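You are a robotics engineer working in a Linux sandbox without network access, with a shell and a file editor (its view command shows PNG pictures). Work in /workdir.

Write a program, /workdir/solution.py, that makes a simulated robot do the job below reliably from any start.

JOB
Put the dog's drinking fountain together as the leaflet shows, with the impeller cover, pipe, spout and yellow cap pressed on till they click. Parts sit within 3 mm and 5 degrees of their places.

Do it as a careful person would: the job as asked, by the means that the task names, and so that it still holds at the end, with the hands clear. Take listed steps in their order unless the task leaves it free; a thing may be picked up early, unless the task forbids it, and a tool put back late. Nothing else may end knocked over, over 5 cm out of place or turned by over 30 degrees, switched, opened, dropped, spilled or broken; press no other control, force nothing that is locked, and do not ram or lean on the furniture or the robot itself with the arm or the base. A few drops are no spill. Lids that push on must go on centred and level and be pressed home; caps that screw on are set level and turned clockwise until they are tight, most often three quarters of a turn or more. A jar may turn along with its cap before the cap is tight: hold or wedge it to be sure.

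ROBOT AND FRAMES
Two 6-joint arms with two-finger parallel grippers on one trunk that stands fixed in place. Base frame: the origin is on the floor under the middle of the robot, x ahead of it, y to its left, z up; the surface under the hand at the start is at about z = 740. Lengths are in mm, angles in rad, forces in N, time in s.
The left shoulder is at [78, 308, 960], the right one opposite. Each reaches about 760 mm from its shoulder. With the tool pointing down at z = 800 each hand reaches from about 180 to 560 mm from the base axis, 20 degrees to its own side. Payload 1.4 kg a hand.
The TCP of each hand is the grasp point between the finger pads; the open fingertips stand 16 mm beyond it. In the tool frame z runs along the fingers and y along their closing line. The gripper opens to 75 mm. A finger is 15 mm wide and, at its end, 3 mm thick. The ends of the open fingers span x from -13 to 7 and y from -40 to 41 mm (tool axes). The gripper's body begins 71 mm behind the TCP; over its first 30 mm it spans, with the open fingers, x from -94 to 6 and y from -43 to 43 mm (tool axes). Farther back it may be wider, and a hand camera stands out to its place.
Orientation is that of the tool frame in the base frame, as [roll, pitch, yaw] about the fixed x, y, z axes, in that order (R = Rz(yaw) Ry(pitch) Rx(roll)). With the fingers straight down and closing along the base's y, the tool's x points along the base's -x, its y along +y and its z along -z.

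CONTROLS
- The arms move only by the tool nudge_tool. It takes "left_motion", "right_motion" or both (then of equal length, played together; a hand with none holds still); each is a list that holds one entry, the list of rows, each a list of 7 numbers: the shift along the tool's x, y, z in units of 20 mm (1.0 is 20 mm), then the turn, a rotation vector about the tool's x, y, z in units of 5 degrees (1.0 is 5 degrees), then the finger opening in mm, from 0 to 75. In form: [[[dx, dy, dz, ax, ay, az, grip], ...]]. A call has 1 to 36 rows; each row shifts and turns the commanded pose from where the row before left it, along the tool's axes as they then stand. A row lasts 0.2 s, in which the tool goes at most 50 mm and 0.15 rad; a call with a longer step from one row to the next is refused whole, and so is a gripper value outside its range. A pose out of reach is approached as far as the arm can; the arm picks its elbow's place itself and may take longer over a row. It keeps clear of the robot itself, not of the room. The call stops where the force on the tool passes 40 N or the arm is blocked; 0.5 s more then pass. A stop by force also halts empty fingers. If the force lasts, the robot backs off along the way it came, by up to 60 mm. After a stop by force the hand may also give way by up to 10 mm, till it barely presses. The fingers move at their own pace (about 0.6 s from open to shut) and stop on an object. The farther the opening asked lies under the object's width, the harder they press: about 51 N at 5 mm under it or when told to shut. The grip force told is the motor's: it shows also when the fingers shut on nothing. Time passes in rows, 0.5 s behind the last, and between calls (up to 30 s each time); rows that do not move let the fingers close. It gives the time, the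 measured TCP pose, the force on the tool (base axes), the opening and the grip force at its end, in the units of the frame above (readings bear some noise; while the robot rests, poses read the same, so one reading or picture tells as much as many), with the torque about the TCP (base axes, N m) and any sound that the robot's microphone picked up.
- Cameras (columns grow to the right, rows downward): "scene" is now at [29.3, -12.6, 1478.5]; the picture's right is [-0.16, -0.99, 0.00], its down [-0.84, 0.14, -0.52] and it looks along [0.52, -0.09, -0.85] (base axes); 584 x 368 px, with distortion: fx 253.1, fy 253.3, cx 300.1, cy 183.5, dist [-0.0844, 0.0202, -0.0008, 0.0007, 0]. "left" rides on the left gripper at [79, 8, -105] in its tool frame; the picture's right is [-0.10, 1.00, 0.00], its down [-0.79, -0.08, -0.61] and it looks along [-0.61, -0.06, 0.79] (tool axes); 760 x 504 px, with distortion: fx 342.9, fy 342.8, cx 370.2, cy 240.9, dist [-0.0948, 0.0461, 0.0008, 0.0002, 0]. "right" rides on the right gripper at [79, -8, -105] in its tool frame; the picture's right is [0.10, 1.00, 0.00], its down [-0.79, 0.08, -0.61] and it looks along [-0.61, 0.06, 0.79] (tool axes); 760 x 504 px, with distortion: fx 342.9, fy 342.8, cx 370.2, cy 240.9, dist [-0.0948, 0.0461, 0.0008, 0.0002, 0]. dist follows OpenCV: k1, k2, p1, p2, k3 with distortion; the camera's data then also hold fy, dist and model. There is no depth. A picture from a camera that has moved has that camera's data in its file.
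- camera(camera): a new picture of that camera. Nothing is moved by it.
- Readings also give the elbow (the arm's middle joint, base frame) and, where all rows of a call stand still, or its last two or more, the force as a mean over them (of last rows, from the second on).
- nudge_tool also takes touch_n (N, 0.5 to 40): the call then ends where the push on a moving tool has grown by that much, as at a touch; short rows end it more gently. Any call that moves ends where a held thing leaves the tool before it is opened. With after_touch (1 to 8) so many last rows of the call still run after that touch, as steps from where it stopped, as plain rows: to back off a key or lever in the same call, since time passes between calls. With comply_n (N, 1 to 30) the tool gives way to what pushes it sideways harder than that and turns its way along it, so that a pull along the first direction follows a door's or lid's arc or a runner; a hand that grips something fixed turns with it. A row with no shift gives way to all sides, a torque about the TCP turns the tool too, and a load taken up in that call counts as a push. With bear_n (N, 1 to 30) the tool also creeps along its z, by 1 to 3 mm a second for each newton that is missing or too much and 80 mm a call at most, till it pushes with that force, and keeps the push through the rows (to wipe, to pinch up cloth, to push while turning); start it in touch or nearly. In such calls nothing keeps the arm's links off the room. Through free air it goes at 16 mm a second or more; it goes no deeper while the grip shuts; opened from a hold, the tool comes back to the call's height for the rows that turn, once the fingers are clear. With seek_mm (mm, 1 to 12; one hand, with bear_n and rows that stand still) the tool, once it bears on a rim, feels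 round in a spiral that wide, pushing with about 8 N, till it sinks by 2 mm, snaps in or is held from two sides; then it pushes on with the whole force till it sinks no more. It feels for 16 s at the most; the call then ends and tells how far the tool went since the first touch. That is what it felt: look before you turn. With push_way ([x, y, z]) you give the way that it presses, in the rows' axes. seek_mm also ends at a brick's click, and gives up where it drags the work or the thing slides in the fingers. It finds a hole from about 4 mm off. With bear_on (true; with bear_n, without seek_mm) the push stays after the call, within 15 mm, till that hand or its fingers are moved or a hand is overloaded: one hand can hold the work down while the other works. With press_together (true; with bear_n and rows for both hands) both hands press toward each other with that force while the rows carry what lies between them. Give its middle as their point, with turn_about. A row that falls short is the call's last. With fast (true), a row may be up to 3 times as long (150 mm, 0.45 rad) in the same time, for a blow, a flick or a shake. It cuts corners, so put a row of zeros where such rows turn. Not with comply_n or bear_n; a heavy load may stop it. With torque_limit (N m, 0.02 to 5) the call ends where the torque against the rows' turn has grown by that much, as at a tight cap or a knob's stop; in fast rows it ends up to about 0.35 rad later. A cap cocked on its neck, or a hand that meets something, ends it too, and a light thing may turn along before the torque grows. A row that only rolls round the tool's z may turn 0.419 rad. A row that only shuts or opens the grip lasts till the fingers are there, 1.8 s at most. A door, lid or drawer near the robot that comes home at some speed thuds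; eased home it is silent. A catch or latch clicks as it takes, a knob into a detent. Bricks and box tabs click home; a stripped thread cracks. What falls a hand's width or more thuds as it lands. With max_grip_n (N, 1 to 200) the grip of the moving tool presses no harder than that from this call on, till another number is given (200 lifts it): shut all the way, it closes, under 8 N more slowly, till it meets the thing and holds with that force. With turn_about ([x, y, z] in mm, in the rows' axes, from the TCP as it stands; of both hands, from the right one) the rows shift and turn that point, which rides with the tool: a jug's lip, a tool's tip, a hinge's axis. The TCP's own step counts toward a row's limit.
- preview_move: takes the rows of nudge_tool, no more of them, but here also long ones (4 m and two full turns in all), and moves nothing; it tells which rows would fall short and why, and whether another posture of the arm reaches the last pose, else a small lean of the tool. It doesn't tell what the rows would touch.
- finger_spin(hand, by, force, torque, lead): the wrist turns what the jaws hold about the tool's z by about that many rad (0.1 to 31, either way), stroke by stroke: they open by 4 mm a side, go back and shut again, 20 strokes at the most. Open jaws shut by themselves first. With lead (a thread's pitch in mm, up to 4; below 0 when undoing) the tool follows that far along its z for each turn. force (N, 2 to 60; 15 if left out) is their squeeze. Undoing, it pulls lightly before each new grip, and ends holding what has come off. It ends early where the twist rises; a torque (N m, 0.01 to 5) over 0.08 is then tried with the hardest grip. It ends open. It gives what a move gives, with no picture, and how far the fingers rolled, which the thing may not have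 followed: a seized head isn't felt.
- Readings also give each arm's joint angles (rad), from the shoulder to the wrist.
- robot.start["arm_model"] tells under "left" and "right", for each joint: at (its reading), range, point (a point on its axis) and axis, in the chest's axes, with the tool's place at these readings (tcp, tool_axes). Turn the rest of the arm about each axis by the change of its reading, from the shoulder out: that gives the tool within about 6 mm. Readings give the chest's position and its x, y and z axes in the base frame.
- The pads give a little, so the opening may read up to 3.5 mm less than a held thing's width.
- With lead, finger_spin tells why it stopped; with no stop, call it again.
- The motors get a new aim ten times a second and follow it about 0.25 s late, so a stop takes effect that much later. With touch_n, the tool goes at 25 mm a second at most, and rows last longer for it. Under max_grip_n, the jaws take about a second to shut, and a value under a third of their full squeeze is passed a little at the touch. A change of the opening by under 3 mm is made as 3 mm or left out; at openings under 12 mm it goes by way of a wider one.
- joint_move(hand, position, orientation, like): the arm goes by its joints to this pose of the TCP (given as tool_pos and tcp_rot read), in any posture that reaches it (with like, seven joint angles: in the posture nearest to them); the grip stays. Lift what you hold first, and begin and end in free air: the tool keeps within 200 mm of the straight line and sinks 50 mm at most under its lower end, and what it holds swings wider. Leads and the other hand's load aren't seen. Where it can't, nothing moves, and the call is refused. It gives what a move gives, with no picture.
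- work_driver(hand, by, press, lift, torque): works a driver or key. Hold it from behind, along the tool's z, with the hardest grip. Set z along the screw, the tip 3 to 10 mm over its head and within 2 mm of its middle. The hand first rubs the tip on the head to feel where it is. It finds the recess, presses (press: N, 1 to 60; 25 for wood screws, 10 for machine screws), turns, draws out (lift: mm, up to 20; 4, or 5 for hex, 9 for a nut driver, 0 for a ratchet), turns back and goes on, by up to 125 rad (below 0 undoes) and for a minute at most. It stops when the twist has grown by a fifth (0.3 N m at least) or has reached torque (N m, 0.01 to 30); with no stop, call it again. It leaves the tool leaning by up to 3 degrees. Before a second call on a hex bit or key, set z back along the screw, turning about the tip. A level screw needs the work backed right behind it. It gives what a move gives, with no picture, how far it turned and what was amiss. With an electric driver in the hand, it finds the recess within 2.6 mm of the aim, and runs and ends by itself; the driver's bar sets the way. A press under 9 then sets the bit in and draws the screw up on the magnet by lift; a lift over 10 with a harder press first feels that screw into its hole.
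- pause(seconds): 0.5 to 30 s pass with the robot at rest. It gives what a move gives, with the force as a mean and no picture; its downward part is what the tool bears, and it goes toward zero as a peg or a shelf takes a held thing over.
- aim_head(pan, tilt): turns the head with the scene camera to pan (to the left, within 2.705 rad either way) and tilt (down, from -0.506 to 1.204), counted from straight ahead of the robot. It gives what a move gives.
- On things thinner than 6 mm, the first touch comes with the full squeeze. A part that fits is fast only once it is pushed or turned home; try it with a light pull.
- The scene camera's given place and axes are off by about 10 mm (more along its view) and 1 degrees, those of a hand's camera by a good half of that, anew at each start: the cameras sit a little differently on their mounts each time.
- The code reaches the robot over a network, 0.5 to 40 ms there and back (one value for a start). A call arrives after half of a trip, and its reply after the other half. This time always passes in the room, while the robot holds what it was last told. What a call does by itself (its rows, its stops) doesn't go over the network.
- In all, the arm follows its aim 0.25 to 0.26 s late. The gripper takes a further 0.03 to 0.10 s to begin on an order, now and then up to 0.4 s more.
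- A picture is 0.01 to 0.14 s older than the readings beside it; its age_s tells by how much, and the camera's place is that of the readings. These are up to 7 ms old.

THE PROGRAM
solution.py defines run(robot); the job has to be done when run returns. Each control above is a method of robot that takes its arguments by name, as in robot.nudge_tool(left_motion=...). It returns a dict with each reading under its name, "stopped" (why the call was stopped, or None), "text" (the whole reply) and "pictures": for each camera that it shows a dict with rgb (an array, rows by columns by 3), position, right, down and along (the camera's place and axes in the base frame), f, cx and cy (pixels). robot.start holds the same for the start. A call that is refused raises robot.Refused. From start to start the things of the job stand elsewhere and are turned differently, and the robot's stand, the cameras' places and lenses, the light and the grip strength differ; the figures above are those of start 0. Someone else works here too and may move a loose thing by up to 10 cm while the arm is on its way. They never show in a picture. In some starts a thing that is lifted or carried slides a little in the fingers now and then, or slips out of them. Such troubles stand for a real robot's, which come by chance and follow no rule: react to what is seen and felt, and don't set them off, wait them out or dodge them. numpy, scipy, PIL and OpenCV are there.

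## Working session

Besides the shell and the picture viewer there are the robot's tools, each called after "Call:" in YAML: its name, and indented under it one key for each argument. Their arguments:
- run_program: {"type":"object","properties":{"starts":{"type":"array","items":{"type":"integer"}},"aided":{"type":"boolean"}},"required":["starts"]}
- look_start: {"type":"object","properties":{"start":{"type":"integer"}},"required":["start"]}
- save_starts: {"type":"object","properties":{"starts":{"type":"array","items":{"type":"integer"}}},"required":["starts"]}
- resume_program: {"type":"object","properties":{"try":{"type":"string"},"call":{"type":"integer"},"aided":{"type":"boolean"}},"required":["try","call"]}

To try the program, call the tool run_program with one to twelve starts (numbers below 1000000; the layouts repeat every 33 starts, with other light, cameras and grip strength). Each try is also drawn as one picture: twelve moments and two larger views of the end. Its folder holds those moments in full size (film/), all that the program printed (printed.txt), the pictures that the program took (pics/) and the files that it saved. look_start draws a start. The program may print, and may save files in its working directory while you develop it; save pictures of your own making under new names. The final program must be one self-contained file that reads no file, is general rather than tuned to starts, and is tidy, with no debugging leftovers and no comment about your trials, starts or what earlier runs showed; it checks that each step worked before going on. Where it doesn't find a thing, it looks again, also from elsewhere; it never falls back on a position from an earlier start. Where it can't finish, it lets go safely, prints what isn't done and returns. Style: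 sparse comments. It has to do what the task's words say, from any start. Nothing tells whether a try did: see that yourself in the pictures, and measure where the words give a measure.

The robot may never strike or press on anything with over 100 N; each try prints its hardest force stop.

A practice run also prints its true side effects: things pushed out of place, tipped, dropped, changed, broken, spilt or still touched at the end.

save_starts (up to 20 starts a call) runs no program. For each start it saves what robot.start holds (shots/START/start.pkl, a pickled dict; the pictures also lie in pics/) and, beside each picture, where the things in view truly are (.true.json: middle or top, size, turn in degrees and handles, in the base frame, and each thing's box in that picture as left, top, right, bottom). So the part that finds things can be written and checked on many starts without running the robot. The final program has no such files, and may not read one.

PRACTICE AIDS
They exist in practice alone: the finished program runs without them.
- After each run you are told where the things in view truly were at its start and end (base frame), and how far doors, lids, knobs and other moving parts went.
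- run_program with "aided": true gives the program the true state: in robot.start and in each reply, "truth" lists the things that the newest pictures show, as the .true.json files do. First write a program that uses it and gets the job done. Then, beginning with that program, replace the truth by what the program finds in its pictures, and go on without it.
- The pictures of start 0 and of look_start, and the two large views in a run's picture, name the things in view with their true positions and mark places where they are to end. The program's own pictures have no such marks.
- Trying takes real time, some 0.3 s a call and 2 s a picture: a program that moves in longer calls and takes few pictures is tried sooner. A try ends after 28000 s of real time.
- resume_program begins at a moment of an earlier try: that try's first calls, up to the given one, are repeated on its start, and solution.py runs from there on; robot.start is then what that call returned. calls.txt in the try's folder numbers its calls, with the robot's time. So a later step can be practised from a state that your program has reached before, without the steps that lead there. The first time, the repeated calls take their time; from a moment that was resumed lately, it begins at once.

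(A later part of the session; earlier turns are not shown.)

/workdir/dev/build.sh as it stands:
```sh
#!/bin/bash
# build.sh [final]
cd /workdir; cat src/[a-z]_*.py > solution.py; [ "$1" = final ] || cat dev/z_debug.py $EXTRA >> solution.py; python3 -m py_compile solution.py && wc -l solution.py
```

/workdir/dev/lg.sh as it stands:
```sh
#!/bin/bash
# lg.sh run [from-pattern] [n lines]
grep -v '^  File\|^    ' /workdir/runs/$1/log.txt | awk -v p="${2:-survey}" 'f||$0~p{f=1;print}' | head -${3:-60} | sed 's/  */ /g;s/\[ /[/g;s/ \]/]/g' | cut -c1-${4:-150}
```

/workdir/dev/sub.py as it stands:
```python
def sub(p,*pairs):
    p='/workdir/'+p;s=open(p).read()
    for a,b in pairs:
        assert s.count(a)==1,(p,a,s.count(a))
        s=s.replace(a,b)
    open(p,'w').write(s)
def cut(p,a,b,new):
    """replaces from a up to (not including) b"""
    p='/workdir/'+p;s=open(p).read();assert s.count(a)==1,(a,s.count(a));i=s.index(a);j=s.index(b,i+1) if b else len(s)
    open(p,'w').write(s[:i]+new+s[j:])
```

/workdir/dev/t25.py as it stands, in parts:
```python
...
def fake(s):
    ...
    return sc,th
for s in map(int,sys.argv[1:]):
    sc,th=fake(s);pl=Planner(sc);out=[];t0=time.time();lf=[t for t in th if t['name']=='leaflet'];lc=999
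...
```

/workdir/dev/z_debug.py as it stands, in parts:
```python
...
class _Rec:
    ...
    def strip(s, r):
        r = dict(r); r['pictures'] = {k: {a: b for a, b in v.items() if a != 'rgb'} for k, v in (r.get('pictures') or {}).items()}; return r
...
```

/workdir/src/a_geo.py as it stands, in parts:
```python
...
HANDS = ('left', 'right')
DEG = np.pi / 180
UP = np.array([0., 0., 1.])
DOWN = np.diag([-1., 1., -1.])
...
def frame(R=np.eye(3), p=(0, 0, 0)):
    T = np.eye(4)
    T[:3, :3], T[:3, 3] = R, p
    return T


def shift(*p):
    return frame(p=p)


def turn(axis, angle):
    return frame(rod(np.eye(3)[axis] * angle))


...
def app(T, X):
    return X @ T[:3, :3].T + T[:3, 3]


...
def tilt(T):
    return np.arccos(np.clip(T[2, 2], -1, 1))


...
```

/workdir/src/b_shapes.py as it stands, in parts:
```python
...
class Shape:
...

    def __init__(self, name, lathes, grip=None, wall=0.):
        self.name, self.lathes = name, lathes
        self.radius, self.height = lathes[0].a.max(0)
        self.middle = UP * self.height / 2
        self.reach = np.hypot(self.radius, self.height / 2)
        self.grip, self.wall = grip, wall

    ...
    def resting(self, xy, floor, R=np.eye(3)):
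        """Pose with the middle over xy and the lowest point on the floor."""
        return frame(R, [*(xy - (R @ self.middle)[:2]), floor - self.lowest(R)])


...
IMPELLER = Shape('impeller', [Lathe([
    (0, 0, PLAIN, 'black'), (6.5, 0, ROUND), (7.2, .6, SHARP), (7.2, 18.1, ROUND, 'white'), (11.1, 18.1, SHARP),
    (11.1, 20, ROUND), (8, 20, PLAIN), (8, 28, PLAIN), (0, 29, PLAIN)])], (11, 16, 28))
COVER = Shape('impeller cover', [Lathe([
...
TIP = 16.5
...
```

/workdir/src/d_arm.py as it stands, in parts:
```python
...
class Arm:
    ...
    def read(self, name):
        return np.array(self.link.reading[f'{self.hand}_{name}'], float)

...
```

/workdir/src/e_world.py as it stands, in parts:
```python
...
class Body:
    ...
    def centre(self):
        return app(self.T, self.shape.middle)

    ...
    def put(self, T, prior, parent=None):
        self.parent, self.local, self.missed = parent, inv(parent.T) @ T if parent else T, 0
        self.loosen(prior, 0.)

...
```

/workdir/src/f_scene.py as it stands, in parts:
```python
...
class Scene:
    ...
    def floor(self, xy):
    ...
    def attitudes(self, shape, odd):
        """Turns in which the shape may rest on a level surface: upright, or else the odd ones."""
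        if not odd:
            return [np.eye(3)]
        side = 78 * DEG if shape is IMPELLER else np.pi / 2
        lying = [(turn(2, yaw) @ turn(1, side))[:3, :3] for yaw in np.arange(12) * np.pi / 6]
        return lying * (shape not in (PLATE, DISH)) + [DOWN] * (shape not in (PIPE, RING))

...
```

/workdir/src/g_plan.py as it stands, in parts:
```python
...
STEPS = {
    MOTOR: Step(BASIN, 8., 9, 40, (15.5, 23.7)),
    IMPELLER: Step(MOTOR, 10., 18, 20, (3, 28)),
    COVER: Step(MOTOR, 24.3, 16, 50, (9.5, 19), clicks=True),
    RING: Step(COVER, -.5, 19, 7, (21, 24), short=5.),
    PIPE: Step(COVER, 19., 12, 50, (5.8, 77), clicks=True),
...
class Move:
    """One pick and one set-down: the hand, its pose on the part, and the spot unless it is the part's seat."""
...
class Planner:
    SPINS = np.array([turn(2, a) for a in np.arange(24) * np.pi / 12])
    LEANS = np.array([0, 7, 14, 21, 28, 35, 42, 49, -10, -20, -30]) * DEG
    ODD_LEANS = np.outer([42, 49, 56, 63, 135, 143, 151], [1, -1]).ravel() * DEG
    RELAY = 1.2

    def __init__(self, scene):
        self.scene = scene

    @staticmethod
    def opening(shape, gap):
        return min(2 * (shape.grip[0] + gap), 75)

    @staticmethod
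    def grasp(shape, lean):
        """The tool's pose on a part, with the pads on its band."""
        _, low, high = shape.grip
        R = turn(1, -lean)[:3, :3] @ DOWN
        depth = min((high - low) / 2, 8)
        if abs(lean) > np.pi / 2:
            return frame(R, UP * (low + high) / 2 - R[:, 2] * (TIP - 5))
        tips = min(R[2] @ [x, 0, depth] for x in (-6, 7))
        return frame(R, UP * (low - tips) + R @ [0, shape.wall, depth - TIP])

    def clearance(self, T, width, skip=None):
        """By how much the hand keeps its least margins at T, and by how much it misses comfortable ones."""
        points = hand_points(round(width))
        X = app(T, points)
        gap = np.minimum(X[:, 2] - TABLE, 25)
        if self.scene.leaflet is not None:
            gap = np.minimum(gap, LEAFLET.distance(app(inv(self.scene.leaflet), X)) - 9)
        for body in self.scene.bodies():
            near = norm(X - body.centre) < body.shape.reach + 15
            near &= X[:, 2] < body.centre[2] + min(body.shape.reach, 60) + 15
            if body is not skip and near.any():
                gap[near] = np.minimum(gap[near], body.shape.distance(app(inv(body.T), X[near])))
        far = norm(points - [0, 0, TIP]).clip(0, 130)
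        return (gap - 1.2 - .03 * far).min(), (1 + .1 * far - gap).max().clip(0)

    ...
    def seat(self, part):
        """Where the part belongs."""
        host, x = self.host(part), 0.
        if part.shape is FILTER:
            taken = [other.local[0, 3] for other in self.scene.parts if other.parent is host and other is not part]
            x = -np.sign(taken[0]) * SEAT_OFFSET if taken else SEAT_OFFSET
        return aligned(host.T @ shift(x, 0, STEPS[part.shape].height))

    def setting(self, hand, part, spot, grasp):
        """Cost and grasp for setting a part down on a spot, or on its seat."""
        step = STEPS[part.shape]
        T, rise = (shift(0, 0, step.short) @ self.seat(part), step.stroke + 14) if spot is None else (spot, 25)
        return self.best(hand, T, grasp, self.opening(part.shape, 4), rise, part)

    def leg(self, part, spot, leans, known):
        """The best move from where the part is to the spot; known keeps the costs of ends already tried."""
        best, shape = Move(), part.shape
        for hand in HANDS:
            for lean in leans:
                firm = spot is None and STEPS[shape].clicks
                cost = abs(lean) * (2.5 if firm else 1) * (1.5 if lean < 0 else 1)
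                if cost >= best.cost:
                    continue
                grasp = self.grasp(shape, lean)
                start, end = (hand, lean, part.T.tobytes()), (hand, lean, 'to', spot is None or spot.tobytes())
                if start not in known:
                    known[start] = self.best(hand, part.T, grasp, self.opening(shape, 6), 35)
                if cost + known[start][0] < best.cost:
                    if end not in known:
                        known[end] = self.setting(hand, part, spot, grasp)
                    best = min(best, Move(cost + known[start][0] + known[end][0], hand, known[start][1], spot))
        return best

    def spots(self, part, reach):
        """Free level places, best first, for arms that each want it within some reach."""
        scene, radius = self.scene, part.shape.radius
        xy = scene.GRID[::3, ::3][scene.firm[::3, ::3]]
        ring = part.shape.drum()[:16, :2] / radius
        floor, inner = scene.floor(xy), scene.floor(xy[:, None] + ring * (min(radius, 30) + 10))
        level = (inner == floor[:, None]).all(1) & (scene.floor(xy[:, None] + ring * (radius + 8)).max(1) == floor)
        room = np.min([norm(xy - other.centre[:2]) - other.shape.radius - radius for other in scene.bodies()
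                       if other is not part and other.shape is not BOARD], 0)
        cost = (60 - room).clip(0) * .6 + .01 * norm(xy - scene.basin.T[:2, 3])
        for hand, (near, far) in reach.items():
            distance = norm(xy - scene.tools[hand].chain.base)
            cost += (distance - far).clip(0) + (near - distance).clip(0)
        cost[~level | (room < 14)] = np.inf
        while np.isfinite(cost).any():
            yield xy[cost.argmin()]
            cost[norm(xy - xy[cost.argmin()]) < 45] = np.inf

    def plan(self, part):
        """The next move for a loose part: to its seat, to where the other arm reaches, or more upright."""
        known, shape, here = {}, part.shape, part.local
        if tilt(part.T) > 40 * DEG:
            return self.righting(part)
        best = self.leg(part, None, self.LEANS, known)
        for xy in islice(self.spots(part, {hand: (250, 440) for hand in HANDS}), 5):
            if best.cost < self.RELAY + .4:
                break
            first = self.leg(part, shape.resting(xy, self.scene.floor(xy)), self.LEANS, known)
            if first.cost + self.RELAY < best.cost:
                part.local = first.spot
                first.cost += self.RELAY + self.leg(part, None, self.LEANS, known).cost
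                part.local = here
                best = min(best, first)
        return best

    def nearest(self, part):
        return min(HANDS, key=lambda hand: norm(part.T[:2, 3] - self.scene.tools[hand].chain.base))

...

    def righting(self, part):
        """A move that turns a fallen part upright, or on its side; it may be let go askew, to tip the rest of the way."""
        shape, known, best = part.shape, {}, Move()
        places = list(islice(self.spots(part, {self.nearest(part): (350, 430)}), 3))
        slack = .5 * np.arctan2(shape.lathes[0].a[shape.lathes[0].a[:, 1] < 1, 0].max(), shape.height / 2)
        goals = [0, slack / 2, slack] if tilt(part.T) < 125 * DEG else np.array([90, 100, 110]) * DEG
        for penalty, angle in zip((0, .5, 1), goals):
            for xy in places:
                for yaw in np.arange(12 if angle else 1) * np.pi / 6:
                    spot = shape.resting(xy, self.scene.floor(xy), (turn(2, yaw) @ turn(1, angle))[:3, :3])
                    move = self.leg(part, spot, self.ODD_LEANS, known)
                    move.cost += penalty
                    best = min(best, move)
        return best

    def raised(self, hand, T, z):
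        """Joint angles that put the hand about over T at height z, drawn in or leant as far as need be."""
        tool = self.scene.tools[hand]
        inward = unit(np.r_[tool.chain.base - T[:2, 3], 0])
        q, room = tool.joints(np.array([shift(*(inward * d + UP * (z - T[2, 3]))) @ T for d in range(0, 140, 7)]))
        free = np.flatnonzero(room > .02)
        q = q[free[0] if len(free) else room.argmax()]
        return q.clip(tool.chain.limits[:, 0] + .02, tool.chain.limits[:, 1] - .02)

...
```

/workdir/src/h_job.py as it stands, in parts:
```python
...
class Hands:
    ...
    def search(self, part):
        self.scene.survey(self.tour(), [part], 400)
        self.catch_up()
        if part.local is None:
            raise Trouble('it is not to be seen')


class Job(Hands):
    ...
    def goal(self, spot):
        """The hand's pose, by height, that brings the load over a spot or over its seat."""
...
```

```bash
cd /workdir/dev; python3 - <<'E'
from sub import *
cut('src/g_plan.py',"    @staticmethod\n    def grasp(","    def clearance(",'''    @staticmethod
    def grasp(shape, lean, depth=None):
        """The tool's pose on a part, leaning by so much from its axis, with the pads on its band."""
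        _, low, high = shape.grip
        R = turn(1, -lean)[:3, :3] @ DOWN
        depth = depth or min((high - low) / 2, 8)
        tips = [R[2] @ [x, 0, depth] for x in (-6, 7)]
        z = low - min(tips) if abs(lean) < 65 * DEG else min((low + high) / 2, shape.height - 3.5 - max(tips))
        return frame(R, UP * z + R @ [0, shape.wall, depth - TIP])

''')
cut('src/g_plan.py',"    def setting(self","    def spots(self",'''    def setting(self, hand, part, spot, grasp):
        """Cost and grasp for setting a part down on a spot, or on its seat."""
        step = STEPS[part.shape]
        T, rise = (shift(0, 0, step.short) @ self.seat(part), step.stroke + 14) if spot is None else (spot, 25)
        cost, turned = self.best(hand, T, grasp, self.opening(part.shape, 4), rise, part)
        return cost + 1.5 * (spot is None and step.clicks) * (np.pi - tilt(grasp)), turned

    def leg(self, part, grasps, goals, known):
        """The best move from where the part is to one of the goals (cost, spot); known keeps each grasp's best goal."""
        best = Move()
        for k, (cost, hand, grasp) in enumerate(grasps):
            if cost < best.cost and goals:
                taking, turned = self.best(hand, part.T, grasp, self.opening(part.shape, 6), 35)
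                if cost + taking < best.cost:
                    if k not in known:
                        known[k] = min(Move(extra + self.setting(hand, part, spot, grasp)[0], spot=spot) for extra, spot in goals)
                    best = min(best, Move(cost + taking + known[k].cost, hand, turned, known[k].spot))
        return best

    def first_leg(self, part, grasps, goals, stops):
        """The first move toward a goal: straight there, or by way of a stop (how it will rest, and goals that lead there)."""
        known, here, between_goals = {}, part.local, []
        direct = self.leg(part, grasps, goals, known)
        if direct.cost < self.RELAY + .4:
            return direct
        for part.local, ways in stops:
            rest = self.RELAY + self.leg(part, grasps, goals, known).cost
            between_goals += [(rest + extra, spot) for extra, spot in ways if rest < direct.cost]
        part.local = here
        return min(direct, self.leg(part, grasps, between_goals, {}))

''')
cut('src/g_plan.py',"    def plan(self","    def nearest(self",'''    def plan(self, part):
        """The next move for a loose part: to its seat, to where the other arm reaches, or more upright."""
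        if tilt(part.T) > 40 * DEG:
            return self.righting(part)
        shape = part.shape
        grasps = [(max(lean, -1.5 * lean), hand, self.grasp(shape, lean)) for hand in HANDS for lean in self.LEANS]
        spots = [shape.resting(xy, self.scene.floor(xy))
                 for xy in islice(self.spots(part, {hand: (250, 440) for hand in HANDS}), 5)]
        return self.first_leg(part, grasps, [(0, None)], [(spot, [(0, spot)]) for spot in spots])

''')
cut('src/g_plan.py',"    def righting(self","    def raised(self",'''    def righting(self, part):
        """A move that sets a fallen part upright, or lays it so that the next can; let go askew, it tips the rest of the way."""
        shape, hand, profile = part.shape, self.nearest(part), part.shape.lathes[0].a
        grasps = [(cost, hand, self.grasp(shape, lean, depth)) for cost, depth in ((0, 4.5), (1, 1.5)) for lean in self.ODD_LEANS]
        places, yaws = list(islice(self.spots(part, {hand: (330, 410)}), 3)), np.arange(12) * np.pi / 6
        slack = .5 * np.arctan2(profile[profile[:, 1] < 1, 0].max(), shape.height / 2)

        def spot(xy, yaw, angle):
            return shape.resting(xy, self.scene.floor(xy), (turn(2, yaw) @ turn(1, angle))[:3, :3])
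        goals = [(f, spot(xy, yaw, f * slack)) for xy in places for f in (0, .5, 1) for yaw in yaws[:12 if f else 1]]
        stops = [(spot(xy, yaw, shape.lying), [(f, spot(xy, yaw, shape.lying + f * 20 * DEG)) for f in (0, .5, 1)])
                 for xy in places[:2] for yaw in yaws]
        return self.first_leg(part, grasps, goals, stops)

''')
sub('src/g_plan.py',("[42, 49, 56, 63, 135, 143, 151]","[42, 49, 56, 63, 75, 90, 105, 120, 135, 143, 151]"))
sub('src/b_shapes.py',("grip=None, wall=0.):","grip=None, wall=0., lying=90 * DEG):"),("self.grip, self.wall = grip, wall","self.grip, self.wall, self.lying = grip, wall, lying"),
("(11, 16, 28))","(11, 16, 28), lying=78 * DEG)"))
sub('src/f_scene.py',("        side = 78 * DEG if shape is IMPELLER else np.pi / 2\n",""),("turn(1, side))","turn(1, shape.lying))"))
E
cd ..; cat > dev/t38.py <<'E'
import sys;sys.argv=sys.argv[:1]
exec(open('dev/t25.py').read().split('for s in map')[0])
for s,i in ((19,-1),(9,1),(8,-1)):
  for yaw in range(0,360,60 if s!=8 else 360):
    sc,th=fake(s);pl=Planner(sc);p=sc.parts[i];t0=time.time();o=''
    p.put(p.shape.resting(p.centre[:2],sc.floor(p.centre[:2]),turn(2,yaw*DEG)[:3,:3]@p.T[:3,:3]),np.eye(6))
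    for k in range(4):
        if tilt(p.T)<.7:break
        m=pl.plan(p)
        if not m.hand:o+='FAIL';break
        o+=' %s%d(%.1f)>%d'%(m.hand[0],np.degrees(np.arccos(-m.grasp[2,2])),m.cost,tilt(m.spot)/DEG)
        a=m.spot[:3,2];xy=app(m.spot,p.shape.middle)[:2]
        p.put(p.shape.resting(xy,sc.floor(xy),(turn(2,np.arctan2(a[1],a[0]))@turn(1,p.shape.lying*(a[2]<.5)))[:3,:3]),np.eye(6))
    print(s,yaw,'%.0fs'%(time.time()-t0),o,flush=True)
E
OMP_NUM_THREADS=1 python3 dev/t38.py & OMP_NUM_THREADS=1 python3 dev/t25.py 15 14 21 4 32 > out/s1.txt; wait; cut -c1-220 out/s1.txt; python3 -c "
import cv2,glob
f=sorted(glob.glob('runs/011_start52/pics/*right.png'));print(f)"
```

```text
19 0 16s  r90(7.2)>90 r75(1.8)>26
19 60 16s  r119(3.9)>90 r75(1.8)>26
19 120 12s  r90(4.1)>90 r49(1.4)>13
19 180 11s  r90(6.8)>90 r49(1.4)>13
19 240 7s  r56(2.3)>26
19 300 8s  r75(3.8)>26
9 0 1s  l49(0.4)>0
9 60 1s  l49(0.4)>0
9 120 2s  l49(1.0)>0
9 180 3s  l42(1.3)>0
9 240 2s  l49(1.4)>0
9 300 1s  l56(1.0)>0
8 0 10s  r151(3.8)>110 r75(1.1)>26
15 2s otor:r14(0.4) ller:r27(0.7) over:r14(0.7) ring:r7(0.6) pipe:l49(2.3)r0(0.2) late:l27(2.0)r7(0.2) lter:l0(1.7)r14(0.5) lter:r21(0.6) dish:r35(0.8) pout:r49(2.3)  cap:r0(0.5) leaf 999
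14 3s otor:r27(1.6) ller:r21(0.5) over:r35(1.7) ring:r21(0.7) pipe:l42(2.1) late:l42(0.9) lter:l14(2.6)r35(1.2) lter:l27(1.3) dish:r27(0.6) pout:r35(2.5)  cap:r27(1.3) leaf 999
21 2s otor:l0(1.6)r14(0.3) ller:r21(0.5) over:l35(1.7) ring:r14(0.7) pipe:l35(1.8) late:l42(0.8) lter:l0(2.7)r27(0.9) lter:l27(0.8) dish:r21(0.5) pout:r21(1.2)  cap:r21(1.0) leaf 999
4 2s otor:l14(0.3) ller:l14(0.3) over:l14(0.8) ring:r21(0.8) pipe:l14(0.6) late:l21(0.4) lter:l21(0.8) lter:l7(0.6) dish:r27(0.7) pout:r27(1.6)  cap:r27(1.4) leaf 999
32 1s otor:l27(1.2) ller:l27(0.7) over:r14(0.7) ring:r7(0.5) pipe:l27(1.4) late:l35(0.7) lter:r35(1.2) lter:l21(0.8) dish:r27(0.6) pout:r21(1.2)  cap:r0(0.2) leaf 999
['runs/011_start52/pics/000_right.png', 'runs/011_start52/pics/002_right.png', 'runs/011_start52/pics/004_right.png', 'runs/011_start52/pics/007_right.png', 'runs/011_start52/pics/009_right.png']
```

```bash
cd /workdir; dev/build.sh; cat > dev/sm.py <<'E'
# sm.py 016 : one summary per start
import sys,glob,re
for pre in sys.argv[1:]:
  for d in sorted(glob.glob(f'/workdir/runs/{pre}*')):
    o=[];f=0;lean=''
    for l in open(d+'/log.txt'):
        w=l.split()
        if not w:continue
        if l.startswith('=='):o.append('| '+w[-3][-4:]);f=0;lean=''
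        elif w[0]=='plan' and w[1]!='None':lean=w[1][0]+w[5]
        elif w[0]=='took':o.append(lean)
        elif w[0]=='push':f=int(re.search(r'-(\d+)\.\]',l).group(1))
        elif w[0]=='OK':
            t=l.split('TRUE')[1].split();bad=len(t)==3 and(int(t[0][1:])>2 or abs(int(t[1][1:]))>1 or int(t[2][1:])>2)
            o.append('%dN s%s'%(f,re.search(r' s0\.(\d\d)',l).group(1))+(' BAD '+' '.join(t)+' '+w[1] if bad else ''))
        elif w[0]=='TROUBLE':o.append('!'+' '.join(w[1:-1])[-34:])
        elif w[0] in('TAMP','park','BASIN'):o.append(w[0]+w[1]*(w[0]!='BASIN'))
        elif w[0]=='tour':o.append('tour')
        elif w[0]=='REFUSED' or 'Error' in l:o.append(l.strip()[:90])
        elif w[0]=='end':o.append('END cpu'+w[2]+w[3])
    s=' '.join(o);print(d.split('/')[-1],s if len(s)<800 else s[:650]+' ... '+s[-100:])
E
```

```text
1873 solution.py
```

Call:
run_program:
  starts: [17,22,16,19]
  aided: true

```text
start 17: the program ran to its end; ended at 461 s after 315 calls; force stops 0; side effects: none; picture: runs/016_start17/film.png
truly, at the start (base frame, mm): fountain basin middle [383.0, -41.0, 786.0], turned 176.0 degrees; pump motor middle [271.0, 144.0, 763.0], turned 146.0 degrees; pump impeller middle [351.0, 246.0, 763.0], turned -65.0 degrees; foam ring middle [339.0, -207.0, 761.0], turned 153.0 degrees; filter plate middle [426.0, 381.0, 761.0], turned -81.0 degrees; carbon filter middle [273.0, 347.0, 758.0], turned 15.0 degrees; carbon filter middle [351.0, 142.0, 758.0], turned -125.0 degrees; drinking dish middle [322.0, -402.0, 762.0], turned -31.0 degrees; impeller cover middle [434.0, 237.0, 764.0], turned 44.0 degrees; riser pipe middle [495.0, 146.0, 788.0], turned -82.0 degrees; dome spout middle [481.0, -205.0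, 763.0], turned -165.0 degrees; spout cap middle [491.0, -280.0, 757.0], turned -124.0 degrees; drying board middle [380.0, 240.0, 744.0], turned -82.0 degrees; drying board middle [376.0, -321.0, 744.0], turned -87.0 degrees; leaflet middle [671.0, 24.0, 873.0], turned -90.0 degrees
truly, at the end (base frame, mm): fountain basin middle [383.0, -41.0, 786.0], turned 176.0 degrees; pump motor middle [382.0, -41.0, 762.0], turned -168.0 degrees; foam ring middle [389.0, -35.0, 794.0], turned 112.0 degrees; filter plate middle [426.0, 381.0, 761.0], turned -81.0 degrees; carbon filter middle [273.0, 347.0, 758.0], turned 15.0 degrees; carbon filter middle [351.0, 142.0, 758.0], turned -125.0 degrees; drinking dish middle [322.0, -402.0, 762.0], turned -31.0 degrees; impeller cover middle [382.0, -41.0, 788.0], turned 15.0 degrees; riser pipe middle [495.0, 146.0, 788.0], turned -82.0 degrees; dome spout middle [481.0, -205.0, 763.0], turned -165.0 degrees; spout cap middle [491.0, -280.0, 757.0], turned -124.0 degrees; drying board middle [376.0, -321.0, 744.0], turned -87.0 degrees; drying board middle [380.0, 240.0, 744.0], turned -82.0 degrees
Stopped (foam ring: there is no way to take it). Not put on: foam ring, pipe, filter plate, carbon filter, carbon filter, dish, spout, yellow cap

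start 22: the program ran to its end; ended at 435 s after 372 calls; force stops 1, the hardest at 46 N; side effects: fountain basin is still touched; picture: runs/016_start22/film.png
truly, at the start (base frame, mm): fountain basin middle [382.0, -36.0, 786.0], turned 54.0 degrees; pump motor middle [294.0, 145.0, 763.0], turned -90.0 degrees; pump impeller middle [299.0, 192.0, 763.0], turned 98.0 degrees; foam ring middle [297.0, -229.0, 761.0], turned -89.0 degrees; filter plate middle [467.0, 324.0, 761.0], turned -57.0 degrees; carbon filter middle [267.0, 378.0, 758.0], turned -66.0 degrees; carbon filter middle [299.0, 304.0, 758.0], turned 24.0 degrees; drinking dish middle [465.0, -439.0, 760.0], turned 85.0 degrees; impeller cover middle [446.0, 150.0, 764.0], turned 74.0 degrees; riser pipe middle [489.0, 140.0, 788.0], turned -90.0 degrees; dome spout middle [482.0, -222.0, 763.0], turned -89.0 degrees; spout cap middle [269.0, -330.0, 757.0], turned 23.0 degrees; drying board middle [389.0, 250.0, 744.0], turned -90.0 degrees; drying board middle [388.0, -328.0, 744.0], turned -89.0 degrees; leaflet middle [684.0, -52.0, 873.0], turned -93.0 degrees
truly, at the end (base frame, mm): fountain basin middle [650.0, 79.0, 786.0], turned -47.0 degrees; pump motor middle [651.0, 80.0, 762.0], turned 166.0 degrees; foam ring middle [258.0, 84.0, 752.0], turned 164.0 degrees; filter plate middle [468.0, 341.0, 761.0], turned -53.0 degrees; carbon filter middle [264.0, 381.0, 758.0], turned -62.0 degrees; carbon filter middle [301.0, 310.0, 758.0], turned 28.0 degrees; drinking dish middle [465.0, -439.0, 760.0], turned 85.0 degrees; impeller cover middle [651.0, 80.0, 788.0], turned -50.0 degrees; riser pipe middle [502.0, 159.0, 788.0], turned -86.0 degrees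; leaflet middle [802.0, -85.0, 873.0], turned -113.0 degrees; drying board middle [395.0, 263.0, 744.0], turned -86.0 degrees; tea chest middle [795.0, 354.0, 769.0], turned -93.0 degrees
Stopped (foam ring: it is out of reach). Not put on: foam ring, pipe, filter plate, carbon filter, carbon filter, dish, spout, yellow cap

start 16: the program ran to its end; ended at 364 s after 368 calls; force stops 0; side effects: none; picture: runs/016_start16/film.png
truly, at the start (base frame, mm): fountain basin middle [359.0, -27.0, 786.0], turned -174.0 degrees; pump motor middle [321.0, 130.0, 763.0], turned -79.0 degrees; pump impeller middle [321.0, 362.0, 763.0], turned 103.0 degrees; foam ring middle [259.0, -242.0, 761.0], turned -84.0 degrees; filter plate middle [477.0, 353.0, 761.0], turned -51.0 degrees; carbon filter middle [251.0, 305.0, 756.0], turned 38.0 degrees; carbon filter middle [306.0, 192.0, 758.0], turned -95.0 degrees; drinking dish middle [312.0, -420.0, 762.0], turned -132.0 degrees; impeller cover middle [332.0, 259.0, 764.0], turned 178.0 degrees; riser pipe middle [514.0, 161.0, 788.0], turned -79.0 degrees; dome spout middle [452.0, -211.0, 763.0], turned -27.0 degrees; spout cap middle [485.0, -370.0, 757.0], turned -38.0 degrees; drying board middle [395.0, 251.0, 744.0], turned -79.0 degrees; drying board middle [359.0, -332.0, 744.0], turned -84.0 degrees; leaflet middle [655.0, -9.0, 873.0], turned -90.0 degrees
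truly, at the end (base frame, mm): fountain basin middle [359.0, -26.0, 786.0], turned -174.0 degrees; foam ring middle [359.0, -26.0, 784.0], turned 30.0 degrees; filter plate middle [477.0, 353.0, 761.0], turned -51.0 degrees; carbon filter middle [251.0, 305.0, 756.0], turned 38.0 degrees; carbon filter middle [306.0, 192.0, 758.0], turned -95.0 degrees; drinking dish middle [312.0, -420.0, 762.0], turned -132.0 degrees; impeller cover middle [359.0, -26.0, 788.0], turned 134.0 degrees; riser pipe middle [359.0, -26.0, 830.0], turned -59.0 degrees; dome spout middle [452.0, -211.0, 763.0], turned -27.0 degrees; spout cap middle [485.0, -370.0, 757.0], turned -38.0 degrees; drying board middle [359.0, -332.0, 744.0], turned -84.0 degrees; drying board middle [395.0, 251.0, 744.0], turned -79.0 degrees
Stopped (pipe: it does not go home). Not put on: pipe, filter plate, carbon filter, carbon filter, dish, spout, yellow cap

start 19: the program ran to its end; ended at 169 s after 146 calls; force stops 0; side effects: none; picture: runs/016_start19/film.png
truly, at the start (base frame, mm): fountain basin middle [451.0, -82.0, 786.0], turned 90.0 degrees; pump motor middle [275.0, 58.0, 760.0], turned -44.0 degrees; pump impeller middle [348.0, 256.0, 763.0], turned -57.0 degrees; foam ring middle [295.0, -302.0, 761.0], turned 166.0 degrees; filter plate middle [517.0, 269.0, 761.0], turned -127.0 degrees; carbon filter middle [305.0, 328.0, 758.0], turned -124.0 degrees; carbon filter middle [257.0, 188.0, 756.0], turned -33.0 degrees; drinking dish middle [375.0, -477.0, 762.0], turned -15.0 degrees; impeller cover middle [344.0, 190.0, 764.0], turned 114.0 degrees; riser pipe middle [487.0, 91.0, 788.0], turned -91.0 degrees; dome spout middle [496.0, -299.0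, 763.0], turned -106.0 degrees; spout cap middle [456.0, -240.0, 751.0], turned -16.0 degrees; drying board middle [389.0, 203.0, 744.0], turned -91.0 degrees; drying board middle [376.0, -375.0, 744.0], turned -106.0 degrees; leaflet middle [694.0, -93.0, 873.0], turned -88.0 degrees
truly, at the end (base frame, mm): fountain basin middle [451.0, -82.0, 786.0], turned 90.0 degrees; pump motor middle [452.0, -82.0, 762.0], turned -87.0 degrees; pump impeller middle [452.0, -82.0, 772.0], turned -88.0 degrees; foam ring middle [295.0, -302.0, 761.0], turned 166.0 degrees; filter plate middle [517.0, 269.0, 761.0], turned -127.0 degrees; carbon filter middle [305.0, 328.0, 758.0], turned -124.0 degrees; carbon filter middle [257.0, 188.0, 756.0], turned -33.0 degrees; drinking dish middle [375.0, -477.0, 762.0], turned -15.0 degrees; impeller cover middle [293.0, 2.0, 755.0], turned 86.0 degrees; riser pipe middle [487.0, 91.0, 788.0], turned -91.0 degrees; dome spout middle [496.0, -299.0, 763.0], turned -106.0 degrees; spout cap middle [456.0, -240.0, 751.0], turned -16.0 degrees; drying board middle [389.0, 203.0, 744.0], turned -91.0 degrees; drying board middle [376.0, -375.0, 744.0], turned -106.0 degrees; leaflet middle [694.0, -93.0, 873.0], turned -88.0 degrees
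ERR Refused('row 2 steps farther than a row can; nothing moved') impeller cover
```

```bash
cd /workdir; python3 dev/sm.py 016
```

```text
016_start16 tour | otor r14 12N s40 BAD r1 z2 t1 #51 | ller l7 12N s78 | over l7 TAMP#110 22N s47 | ring r7 7N s73 | pipe l0 TAMP#185 TAMP#199 TAMP#213 TAMP#227 TAMP#241 TAMP#255 TAMP#269 TAMP#283 TAMP#297 TAMP#311 TAMP#325 TAMP#339 TAMP#353 !pipe: it does not go home #367 END cpu69#368
016_start17 tour | otor r14 !d pose is now the measured one #34 l14 park#50 l14 12N s45 | ller l7 12N s79 | over l7 12N s73 | ring r7 park#176 l7 park#214 l7 ! pose is now the measured one #248 !there is no way to take it #261 !there is no way to take it #266 !there is no way to take it #271 !there is no way to take it #276 !there is no way to take it #281 !there is no way to take it #286 !there is no way to take it #291 !there is no way to take it #296 !there is no way to take it #301 !there is no way to take it #306 !there is no way to take it #311 !g: there is no way to take it #314 END cpu194#315
016_start19 tour | otor r14 17N s38 | ller l21 7N s65 | over l21 ! pose is now the measured one #112 ! pose is now the measured one #131 park#136 REFUSED row 2 steps farther than a row can; nothing moved END cpu55#146
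016_start22 tour | otor l14 12N s47 | ller l7 0N s80 | over l7 17N s64 | ring r7 park#129 l7 park#162 ! pose is now the measured one #163 !there is no way to take it #172 r28 park#204 r7 !it slipped from the fingers #227 r7 !it slipped from the fingers #242 r7 !it slipped from the fingers #257 !it is not where it was #261 tour !it is not where it was #281 tour !it is not to be seen #299 tour r7 !it slipped from the fingers #333 ! pose is now the measured one #338 REFUSED it found no way there; nothing moved REFUSED it found no way there; nothing moved ! pose is now the measured one #346 REFUSED it found no way there; nothing moved REFUSED it found no way ... oved !foam ring: it is out of reach #369 REFUSED it found no way there; nothing moved END cpu104#372
```

```bash
cd /workdir; grep -h "'stopped'" runs/016*/log.txt | cut -c1-260 | sort | uniq | head -8; echo; dev/lg.sh 016_start17 'took' 5 150; echo ...; dev/lg.sh 016_start17 '== foam' 30 160 | grep -v 'plan\|settle\|relax' | tail -20;  echo; dev/lg.sh 016_start16 '== pipe' 34 150 | tail -25
```

```text
  #112 {'stopped': 'stopped in row 3 (left hand): the arm was blocked; the commanded pose is now the measured one', 'stops so far': 1, 'stopped in row 3 (left hand)': 'the arm was blocked; the commanded pose is now the measured one'}
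  #131 {'stopped': 'stopped in row 4 (left hand): the arm was blocked; the commanded pose is now the measured one', 'stops so far': 2, 'stopped in row 4 (left hand)': 'the arm was blocked; the commanded pose is now the measured one'}
  #163 {'stopped': 'stopped in row 3 (left hand): the held thing left the tool; the commanded pose is now the measured one', 'stopped in row 3 (left hand)': 'the held thing left the tool; the commanded pose is now the measured one'}
  #248 {'stopped': 'stopped in row 5 (left hand): the held thing left the tool; the commanded pose is now the measured one', 'stopped in row 5 (left hand)': 'the held thing left the tool; the commanded pose is now the measured one'}
  #338 {'stopped': 'stopped in row 12 (right hand): the force on the tool passed its limit at 46 N (the readings are from after the stop); the commanded pose is now the measured one', 'stops so far': '1, the hardest at 46 N', 'stopped in row 12 (right hand)': 
  #34 {'stopped': 'stopped in row 1 (right hand): the held thing left the tool; the commanded pose is now the measured one', 'stopped in row 1 (right hand)': 'the held thing left the tool; the commanded pose is now the measured one'}
  #346 {'stopped': 'stopped in row 12 (right hand): the arm was blocked (forearm on something outside); the commanded pose is now the measured one', 'stops so far': '2, the hardest at 46 N', 'stopped in row 12 (right hand)': 'the arm was blocked (forearm on so

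 took #31 t66 w40.9
 look #33 t67 w41.5 motor [270.2 142.9 782.4] t1.6 s0.53 true[0.8 -0.9 -1.4] t1 | boa67 mot53 imp54 pip69 pla63 fil71
 #34 {'stopped': 'stopped in row 1 (right hand): the held thing left the tool; the commanded pose is now the measured one', 'stopped in row 1 (right h
 TROUBLE stopped in row 1 (right hand): the held thing left the tool; the commanded pose is now the measured one #34 t68
 look #40 t74 w53.3 motor [251.9 146.7 761.3] t11.3 s0.46 true[2.1 1.3 -2.3] t18 | boa63 mot46!27 imp59 pip68 pla62 fil73 fil83
...
 look #155 t182 w21.7 ring [338.5 -207.3 761.4] t0.1 s0.91 true[0.5 0.3 -0.4] t0 | bas71 boa79 cov67 rin91 pip54 dis77 spo87 cap72
 look #157 t184 w21.7 ring [338.4 -207.4 761.4] t0.1 s0.87 true[0.6 0.4 -0.4] t0 | bas78 boa79 cov70 rin87 dis85 spo86 cap80
 look #159 t185 w21.7 ring [338.4 -207.4 761.4] t0.1 s0.86 true[0.6 0.4 -0.4] t0 | bas74 boa82 cov57 rin86 dis83 spo83
 took #160 t187 w10.8
 look #162 t188 w6.2 ring [339. -207.7 783.8] t0.6 s0.80 true[-0. 0.7 0.2] t1 | bas74 boa83 cov72 rin80 dis85 cap79
 look #164 t191 w7.8 ring [382.9 -39.7 872.7] t0.6 s0.77 true[0.1 0.7 -0.7] t1 seat[0.4 0.9 88.9] relerr[-0.3 0. -0.9] | bas68 boa68 mot47 cov62 rin77 pla71 fil
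 look #166 t192 w7.8 ring [382.9 -38.5 817.6] t0.2 s0.81 true[0.1 0.5 -0.6] t0 seat[0.4 2.2 33.8] relerr[-0.3 -0.1 -0.8] | bas65 boa64 mot43 cov41 rin81 pla71 f
 look #168 t194 w7.8 ring [381.5 -41. 810.7] t0.3 s0.79 true[0.5 1. -1.7] t0 seat[-1. -0.4 26.9] relerr[0.1 0.4 -1.9] | bas65 boa65 mot41 cov34 rin79 pla69 fil6
 look #170 t194 w7.8 ring [381.2 -41. 803.9] t0.1 s0.79 true[0.8 1. -0.9] t0 seat[-1.3 -0.2 20.] relerr[0.4 0.3 -1.] | bas62 boa63 cov36 rin79 pla70 fil67 fil50
 look #172 t196 w7.8 ring [382.3 -40.8 805.8] t0.1 s0.76 true[0.7 0.8 -0.8] t0 seat[-0.2 -0.1 22.] relerr[0.3 0.2 -1.] | bas63 boa65 cov36 rin76 pla69 fil68 fil
 slid #173 t198 F[-0.3 0. 1.8] w8.7 off[0.9 3.9 13.8] tilt0.8 miss [0.8 3.5 10.5]
 push [-0. -0. -7.] #174 t199 F[-3.5 -2. 5.4] w12.1 off[0.8 5.1 3.2] tilt0.9
 look #176 t200 w10.8 ring [383.7 -34.8 788.9] t1.0 s0.76 MISS1 true[0.3 -2.2 8.1] t25 seat[1.3 6.2 5.1] relerr[-0.2 -1.9 7.9] | bas60 boa62 pla71 fil58 fil58 -
 park #176 t200
 look #179 t205 w10.2 ring [236.8 80.8 768.3] t17.3 s0.63 true[0.2 -1.8 -0.3] t19 | boa62 rin63 pip64 fil79
 slid #180 t209 F[1.7 3. -0.2] miss [1. 1.2 2.5]
 release #181 t210
 look #185 t213 w18.0 ring [236.5 80.5 753.3] t0.3 s0.87 true[1.5 -0.5 -1.3] t0 | boa69 rin87 pip66 pla72 fil74
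 look #188 t220 w21.7 ring [236.8 80.4 753.4] t0.0 s0.91 true[1.2 -0.4 -1.4] t0 | boa81 boa78 cov62 rin91 pip68 fil84 dis70
 look #190 t222 w21.7 ring [236.7 80.3 753.4] t0.1 s0.87 true[1.3 -0.3 -1.4] t0 | boa86 boa62 rin87 pip68 fil83 dis64

 look #164 t190 w16.1 pipe [513.9 161. 808.6] t0.4 s0.72 true[0.1 0. -0.6] t0 | bas60 boa79 cov48 rin74 pip72
 look #166 t193 w16.1 pipe [356.6 -27.2 898.5] t0.5 s0.72 true[1.4 1.2 -1.5] t1 seat[-0.6 0.9 68.5] relerr[0.6 0.5 -1.5] | bas50 boa75 cov51 rin83 pip
 look #168 t194 w16.1 pipe [358.2 -27. 854.9] t0.2 s0.74 true[-0.2 0. -1.9] t1 seat[-0.3 0.5 25.] relerr[0.3 -0.3 -2.] | bas55!20 boa78 cov42 rin83 pi
 look #170 t195 w16.1 pipe [359.1 -27.5 849.3] t0.2 s0.70 true[0.9 0.5 -1.3] t1 seat[0.8 -0.2 19.4] relerr[1.1 0.1 -1.4] | bas55 boa76 cov44 rin81 pip
 look #172 t196 w16.1 pipe [358.2 -29.3 847.8] t0.5 s0.70 true[0.8 2.3 -2.8] t1 seat[1.7 -1.2 18.] relerr[-0.4 1.1 -3.] | bas54!22 boa71 cov44 rin81 p
 look #174 t197 w16.1 pipe [356.7 -26.6 843.9] t0.2 s0.68 true[1.3 0.6 -1.9] t1 seat[-0.4 1.6 14.2] relerr[0.3 -0.5 -2.2] | bas58 boa76 cov44 rin82 pi
 look #176 t198 w16.1 pipe [357.3 -28.2 845.4] t0.2 s0.66 true[1.7 1.2 -2.4] t1 seat[0.5 0.1 15.6] relerr[0.6 -0. -2.6] | bas54 boa75 cov42 rin80 pip6
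 slid #177 t199 F[0.7 -1.7 3.8] w16.1 off[0.6 -0.5 2.9] tilt0.2 miss [0.5 -0.4 4.4]
 push [-0. -0. -7.] #178 t200 F[-0.6 1.5 7.3] w16.1 off[0.8 0.4 1.2] tilt0.2
 push [-0. -0. -12.] #179 t201 F[2.1 -1.8 11.2] w16.1 off[0.7 0.4 0.5] tilt0.2
 #180 {'heard': 'snap'}
 push [-0. -0. -17.] #180 t202 F[1.5 -1.7 15.1] w16.1 off[0.5 0.3 -1.4] tilt0.2
 relax #181 t203 F[3.2 -3.9 1.3] w16.1 off[1.1 0.3 2.5] tilt0.1
 look #182 t203 w16.1 pipe [357.3 -28.7 832.8] t2.2 s0.63 true[1.7 1.7 -2.8] t1 seat[1. -1.7 3.1] relerr[-0.1 -0.4 -3.1] | bas58 cov46 rin81 pip63 dis
 release #182 t203
 look #185 t206 w26.2 pipe [357.4 -27.9 832.7] t2.2 s0.78 true[1.6 1.9 -2.7] t0 seat[1. -1.4 3.] relerr[-0.3 0.2 -3.] | bas53 boa73 cov44 rin82 pip78 
 TAMP #185 t206
 look #187 t207 w12.1 pipe [357.8 -27.7 832.8] t2.2 s0.79 true[1.2 1.7 -2.8] t0 seat[1.1 -1.5 3.2] relerr[-0.4 0.2 -3.1] | bas53 boa76 cov43 rin79 pip
 look #189 t208 w12.1 pipe [359. -27.7 833.] t2.2 s0.80 true[0. 1.7 -3.] t0 seat[1.1 -1.5 3.4] relerr[-0.4 0.2 -3.4] | bas52!20 boa73 cov41 rin82 pip8
 slid #190 t209 F[2.3 -2.6 2.5] miss [0.1 -1.1 1.8]
 push [-0. -0. -7.] #191 t211 F[-0.4 -0.6 6.4]
 push [-0. -0. -12.] #192 t212 F[-1.3 0.9 9.]
 push [-0. -0. -17.] #193 t212 F[1.8 -1.7 14.9]
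 push [-0. -0. -22.] #194 t213 F[-1.8 0.8 17.1]
 push [-0. -0. -27.] #195 t214 F[1.8 -2.9 22.7]
```

```bash
cd /workdir; for r in 016_start16 016_start22 016_start17; do echo $r; dev/lg.sh $r '== foam' 90 400 | awk '/== pipe/{exit} /slid #.*off/{print prev; print; c=3; next} c>0&&!/relax/{print; c--} {prev=$0}' | sed 's/|.*//;s/\[[0-9. -]*\] t/t/' | cut -c1-130 | tail -8; done; dev/lg.sh 016_start19 '== impeller cover' 45 140 | tail -37 | grep -v "plan\|settle\|stopped'" | sed 's/|.*//' | head -22
```

```text
016_start16
 look #144 t167 w6.2 ring t0.6 s0.64 true[2.6 1.4 0.7] t1 seat[3.2 1.3 19.3] relerr[1.1 -0.5 0.7] 
 slid #145 t169 F[-0.3 -0.7 9.7] w6.2 offtilt1.0 miss [2.4 3.7 12.3]
 push [-0. -0. -7.] #146 t170 F[0.1 0.1 1.3] w12.1 offtilt0.8
 look #148 t171 w12.1 ring t8.4 s0.71 true[2.2 1.1 0.2] t9 seat[0.2 0.5 6.9] relerr[0.5 -0.7 0.2] 
 release #148 t171
016_start22
 push [-0. -0. -7.] #160 t188 F[0.3 0.3 2.] w10.4 offtilt0.5
 look #162 t188 w10.3 ring t1.1 s0.76 MISS1 true[-0.8 2.6 10.8] t27 seat[3.4 3.1 2.6] relerr[-0.2 0. 10.4] 
 park #162 t188
 look #200 t237 w8.9 ring t0.2 s0.71 true[0.1 -0.4 -0.2] t1 seat[0.7 1. 23.5] relerr[-0.6 0.1 -0.5] 
 slid #201 t239 F[-0.1 -0.1 0.4] w9.2 offtilt2.0 miss [4.8 5. 6.9]
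 push [-0. -0. -7.] #202 t240 F[0.9 1.2 2.8] w9.8 offtilt1.2
 look #204 t241 w9.5 ring t1.8 s0.71 MISS1 true[-1.9 -3.6 9.7] t23 seat[1.9 6.3 4.7] relerr[-2.6 -2.9 9.3] 
 park #204 t241
016_start17
 push [-0. -0. -7.] #212 t241 F[0.4 2.6 9.8] w7.4 offtilt3.0
 look #214 t242 w7.4 ring t9.5 s0.48 true[-2.9 1.3 1.4] t11 seat[16. 1.6 13.7] relerr[-2.8 1.8 1.5] 
 park #214 t242
 look #243 t272 w7.8 ring t0.1 s0.81 true[1.4 0.5 -0.1] t1 seat[-0.4 -0. 20.1] relerr[0.5 0.9 -0.1] 
 slid #244 t275 F[-0.9 -0.6 3.2] w8.7 offtilt0.4 miss [1.2 0.2 9.8]
 push [-0. -0. -7.] #245 t276 F[-2.4 2.5 1.8] w11.8 offtilt0.3
 look #247 t277 w11.5 ring t0.7 s0.81 MISS1 true[-0.6 0.2 10.9] t32 seat[5.8 4.3 1.1] relerr[-1.5 -0.3 10.9] 
 #248 {'stopped': 'stopped in row 5 (left hand): the held thing left the tool; the commanded pose is now the measured one', 'stopp
 took #91 t116 w32.4
 look #93 t118 w32.4 cover [343.7 190.9 787.5] t1.2 s0.69 true[0.3 -0.9 -0.5] t0 
 look #95 t121 w32.4 cover [453.2 -85.2 875.2] t0.4 s0.71 true[0.8 -0.8 -0.2] t1 seat[1.7 -2.7 87.1] relerr[0.3 -1. 0.1] 
 look #97 t123 w32.4 cover [448.4 -82.4 814.3] t0.5 s0.58 true[0.6 -0.6 -0.3] t1 seat[-3.2 0.1 26.1] relerr[0.1 -0.8 0.1] 
 look #99 t124 w32.4 cover [449.4 -83. 812.] t0.2 s0.54 true[0.6 -1. -1.] t1 seat[-2.1 -0.5 23.9] relerr[0. -1.2 -0.7] 
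 look #101 t125 w32.4 cover [450.7 -82.9 807.] t0.3 s0.54 true[0.3 -0.1 0.] t1 seat[-0.7 -0.5 18.8] relerr[-0.3 -0.3 0.4] 
 look #103 t126 w32.4 cover [450.4 -82.5 806.8] t0.2 s0.55 true[0.6 -0.5 0.2] t1 seat[-1. -0.1 18.6] relerr[-0.1 -0.7 0.6] 
 look #105 t127 w32.4 cover [450.5 -81.8 804.8] t0.3 s0.52 true[0.5 -0.2 -0.8] t1 seat[-1. 0.6 16.6] relerr[-0.2 -0.4 -0.4] 
 slid #106 t128 F[0.9 -1.5 3.1] w32.4 off[1.3 -1. 3.7] tilt0.6 miss [1.2 -0.8 5.2]
 push [-0. -0. -7.] #107 t130 F[0.8 -2.1 6.4] w32.4 off[0.6 -0.6 2.2] tilt0.3
 push [-0. -0. -12.] #108 t131 F[-2.2 1.5 9.9] w32.4 off[1.2 -0.9 -1.2] tilt0.2
 push [-0. -0. -17.] #109 t132 F[0.6 -2.7 17.2] w32.4 off[1.5 -0.6 -2.9] tilt0.4
 push [-0. -0. -22.] #110 t133 F[1.8 -1.3 19.7] w32.4 off[-0.1 0.6 -5.5] tilt0.4
 push [-0. -0. -27.] #111 t134 F[0.8 -1.4 25.4] w32.4 off[-1.4 1.1 -7.] tilt0.5
 TROUBLE stopped in row 3 (left hand): the arm was blocked; the commanded pose is now the measured one #112 t136
 #113 {'stops so far': 1}
 #114 {'stops so far': 1}
 #115 {'stops so far': 1}
 #116 {'stops so far': 1}
 look #117 t140 w32.4 cover [454.6 -85.4 885.1] t1.2 s0.47 true[1.4 -0.6 -0.1] t7 seat[3.1 -3.1 96.9] relerr[1. -0.9 -0.7] 
 #118 {'stops so far': 1}
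 look #119 t141 w32.4 cover [452.4 -83.4 824.3] t8.0 s0.62 true[1.6 -0.6 -0.3] t8 seat[-1.1 0.3 36.2] relerr[1.2 -0.9 -0.8] 
```

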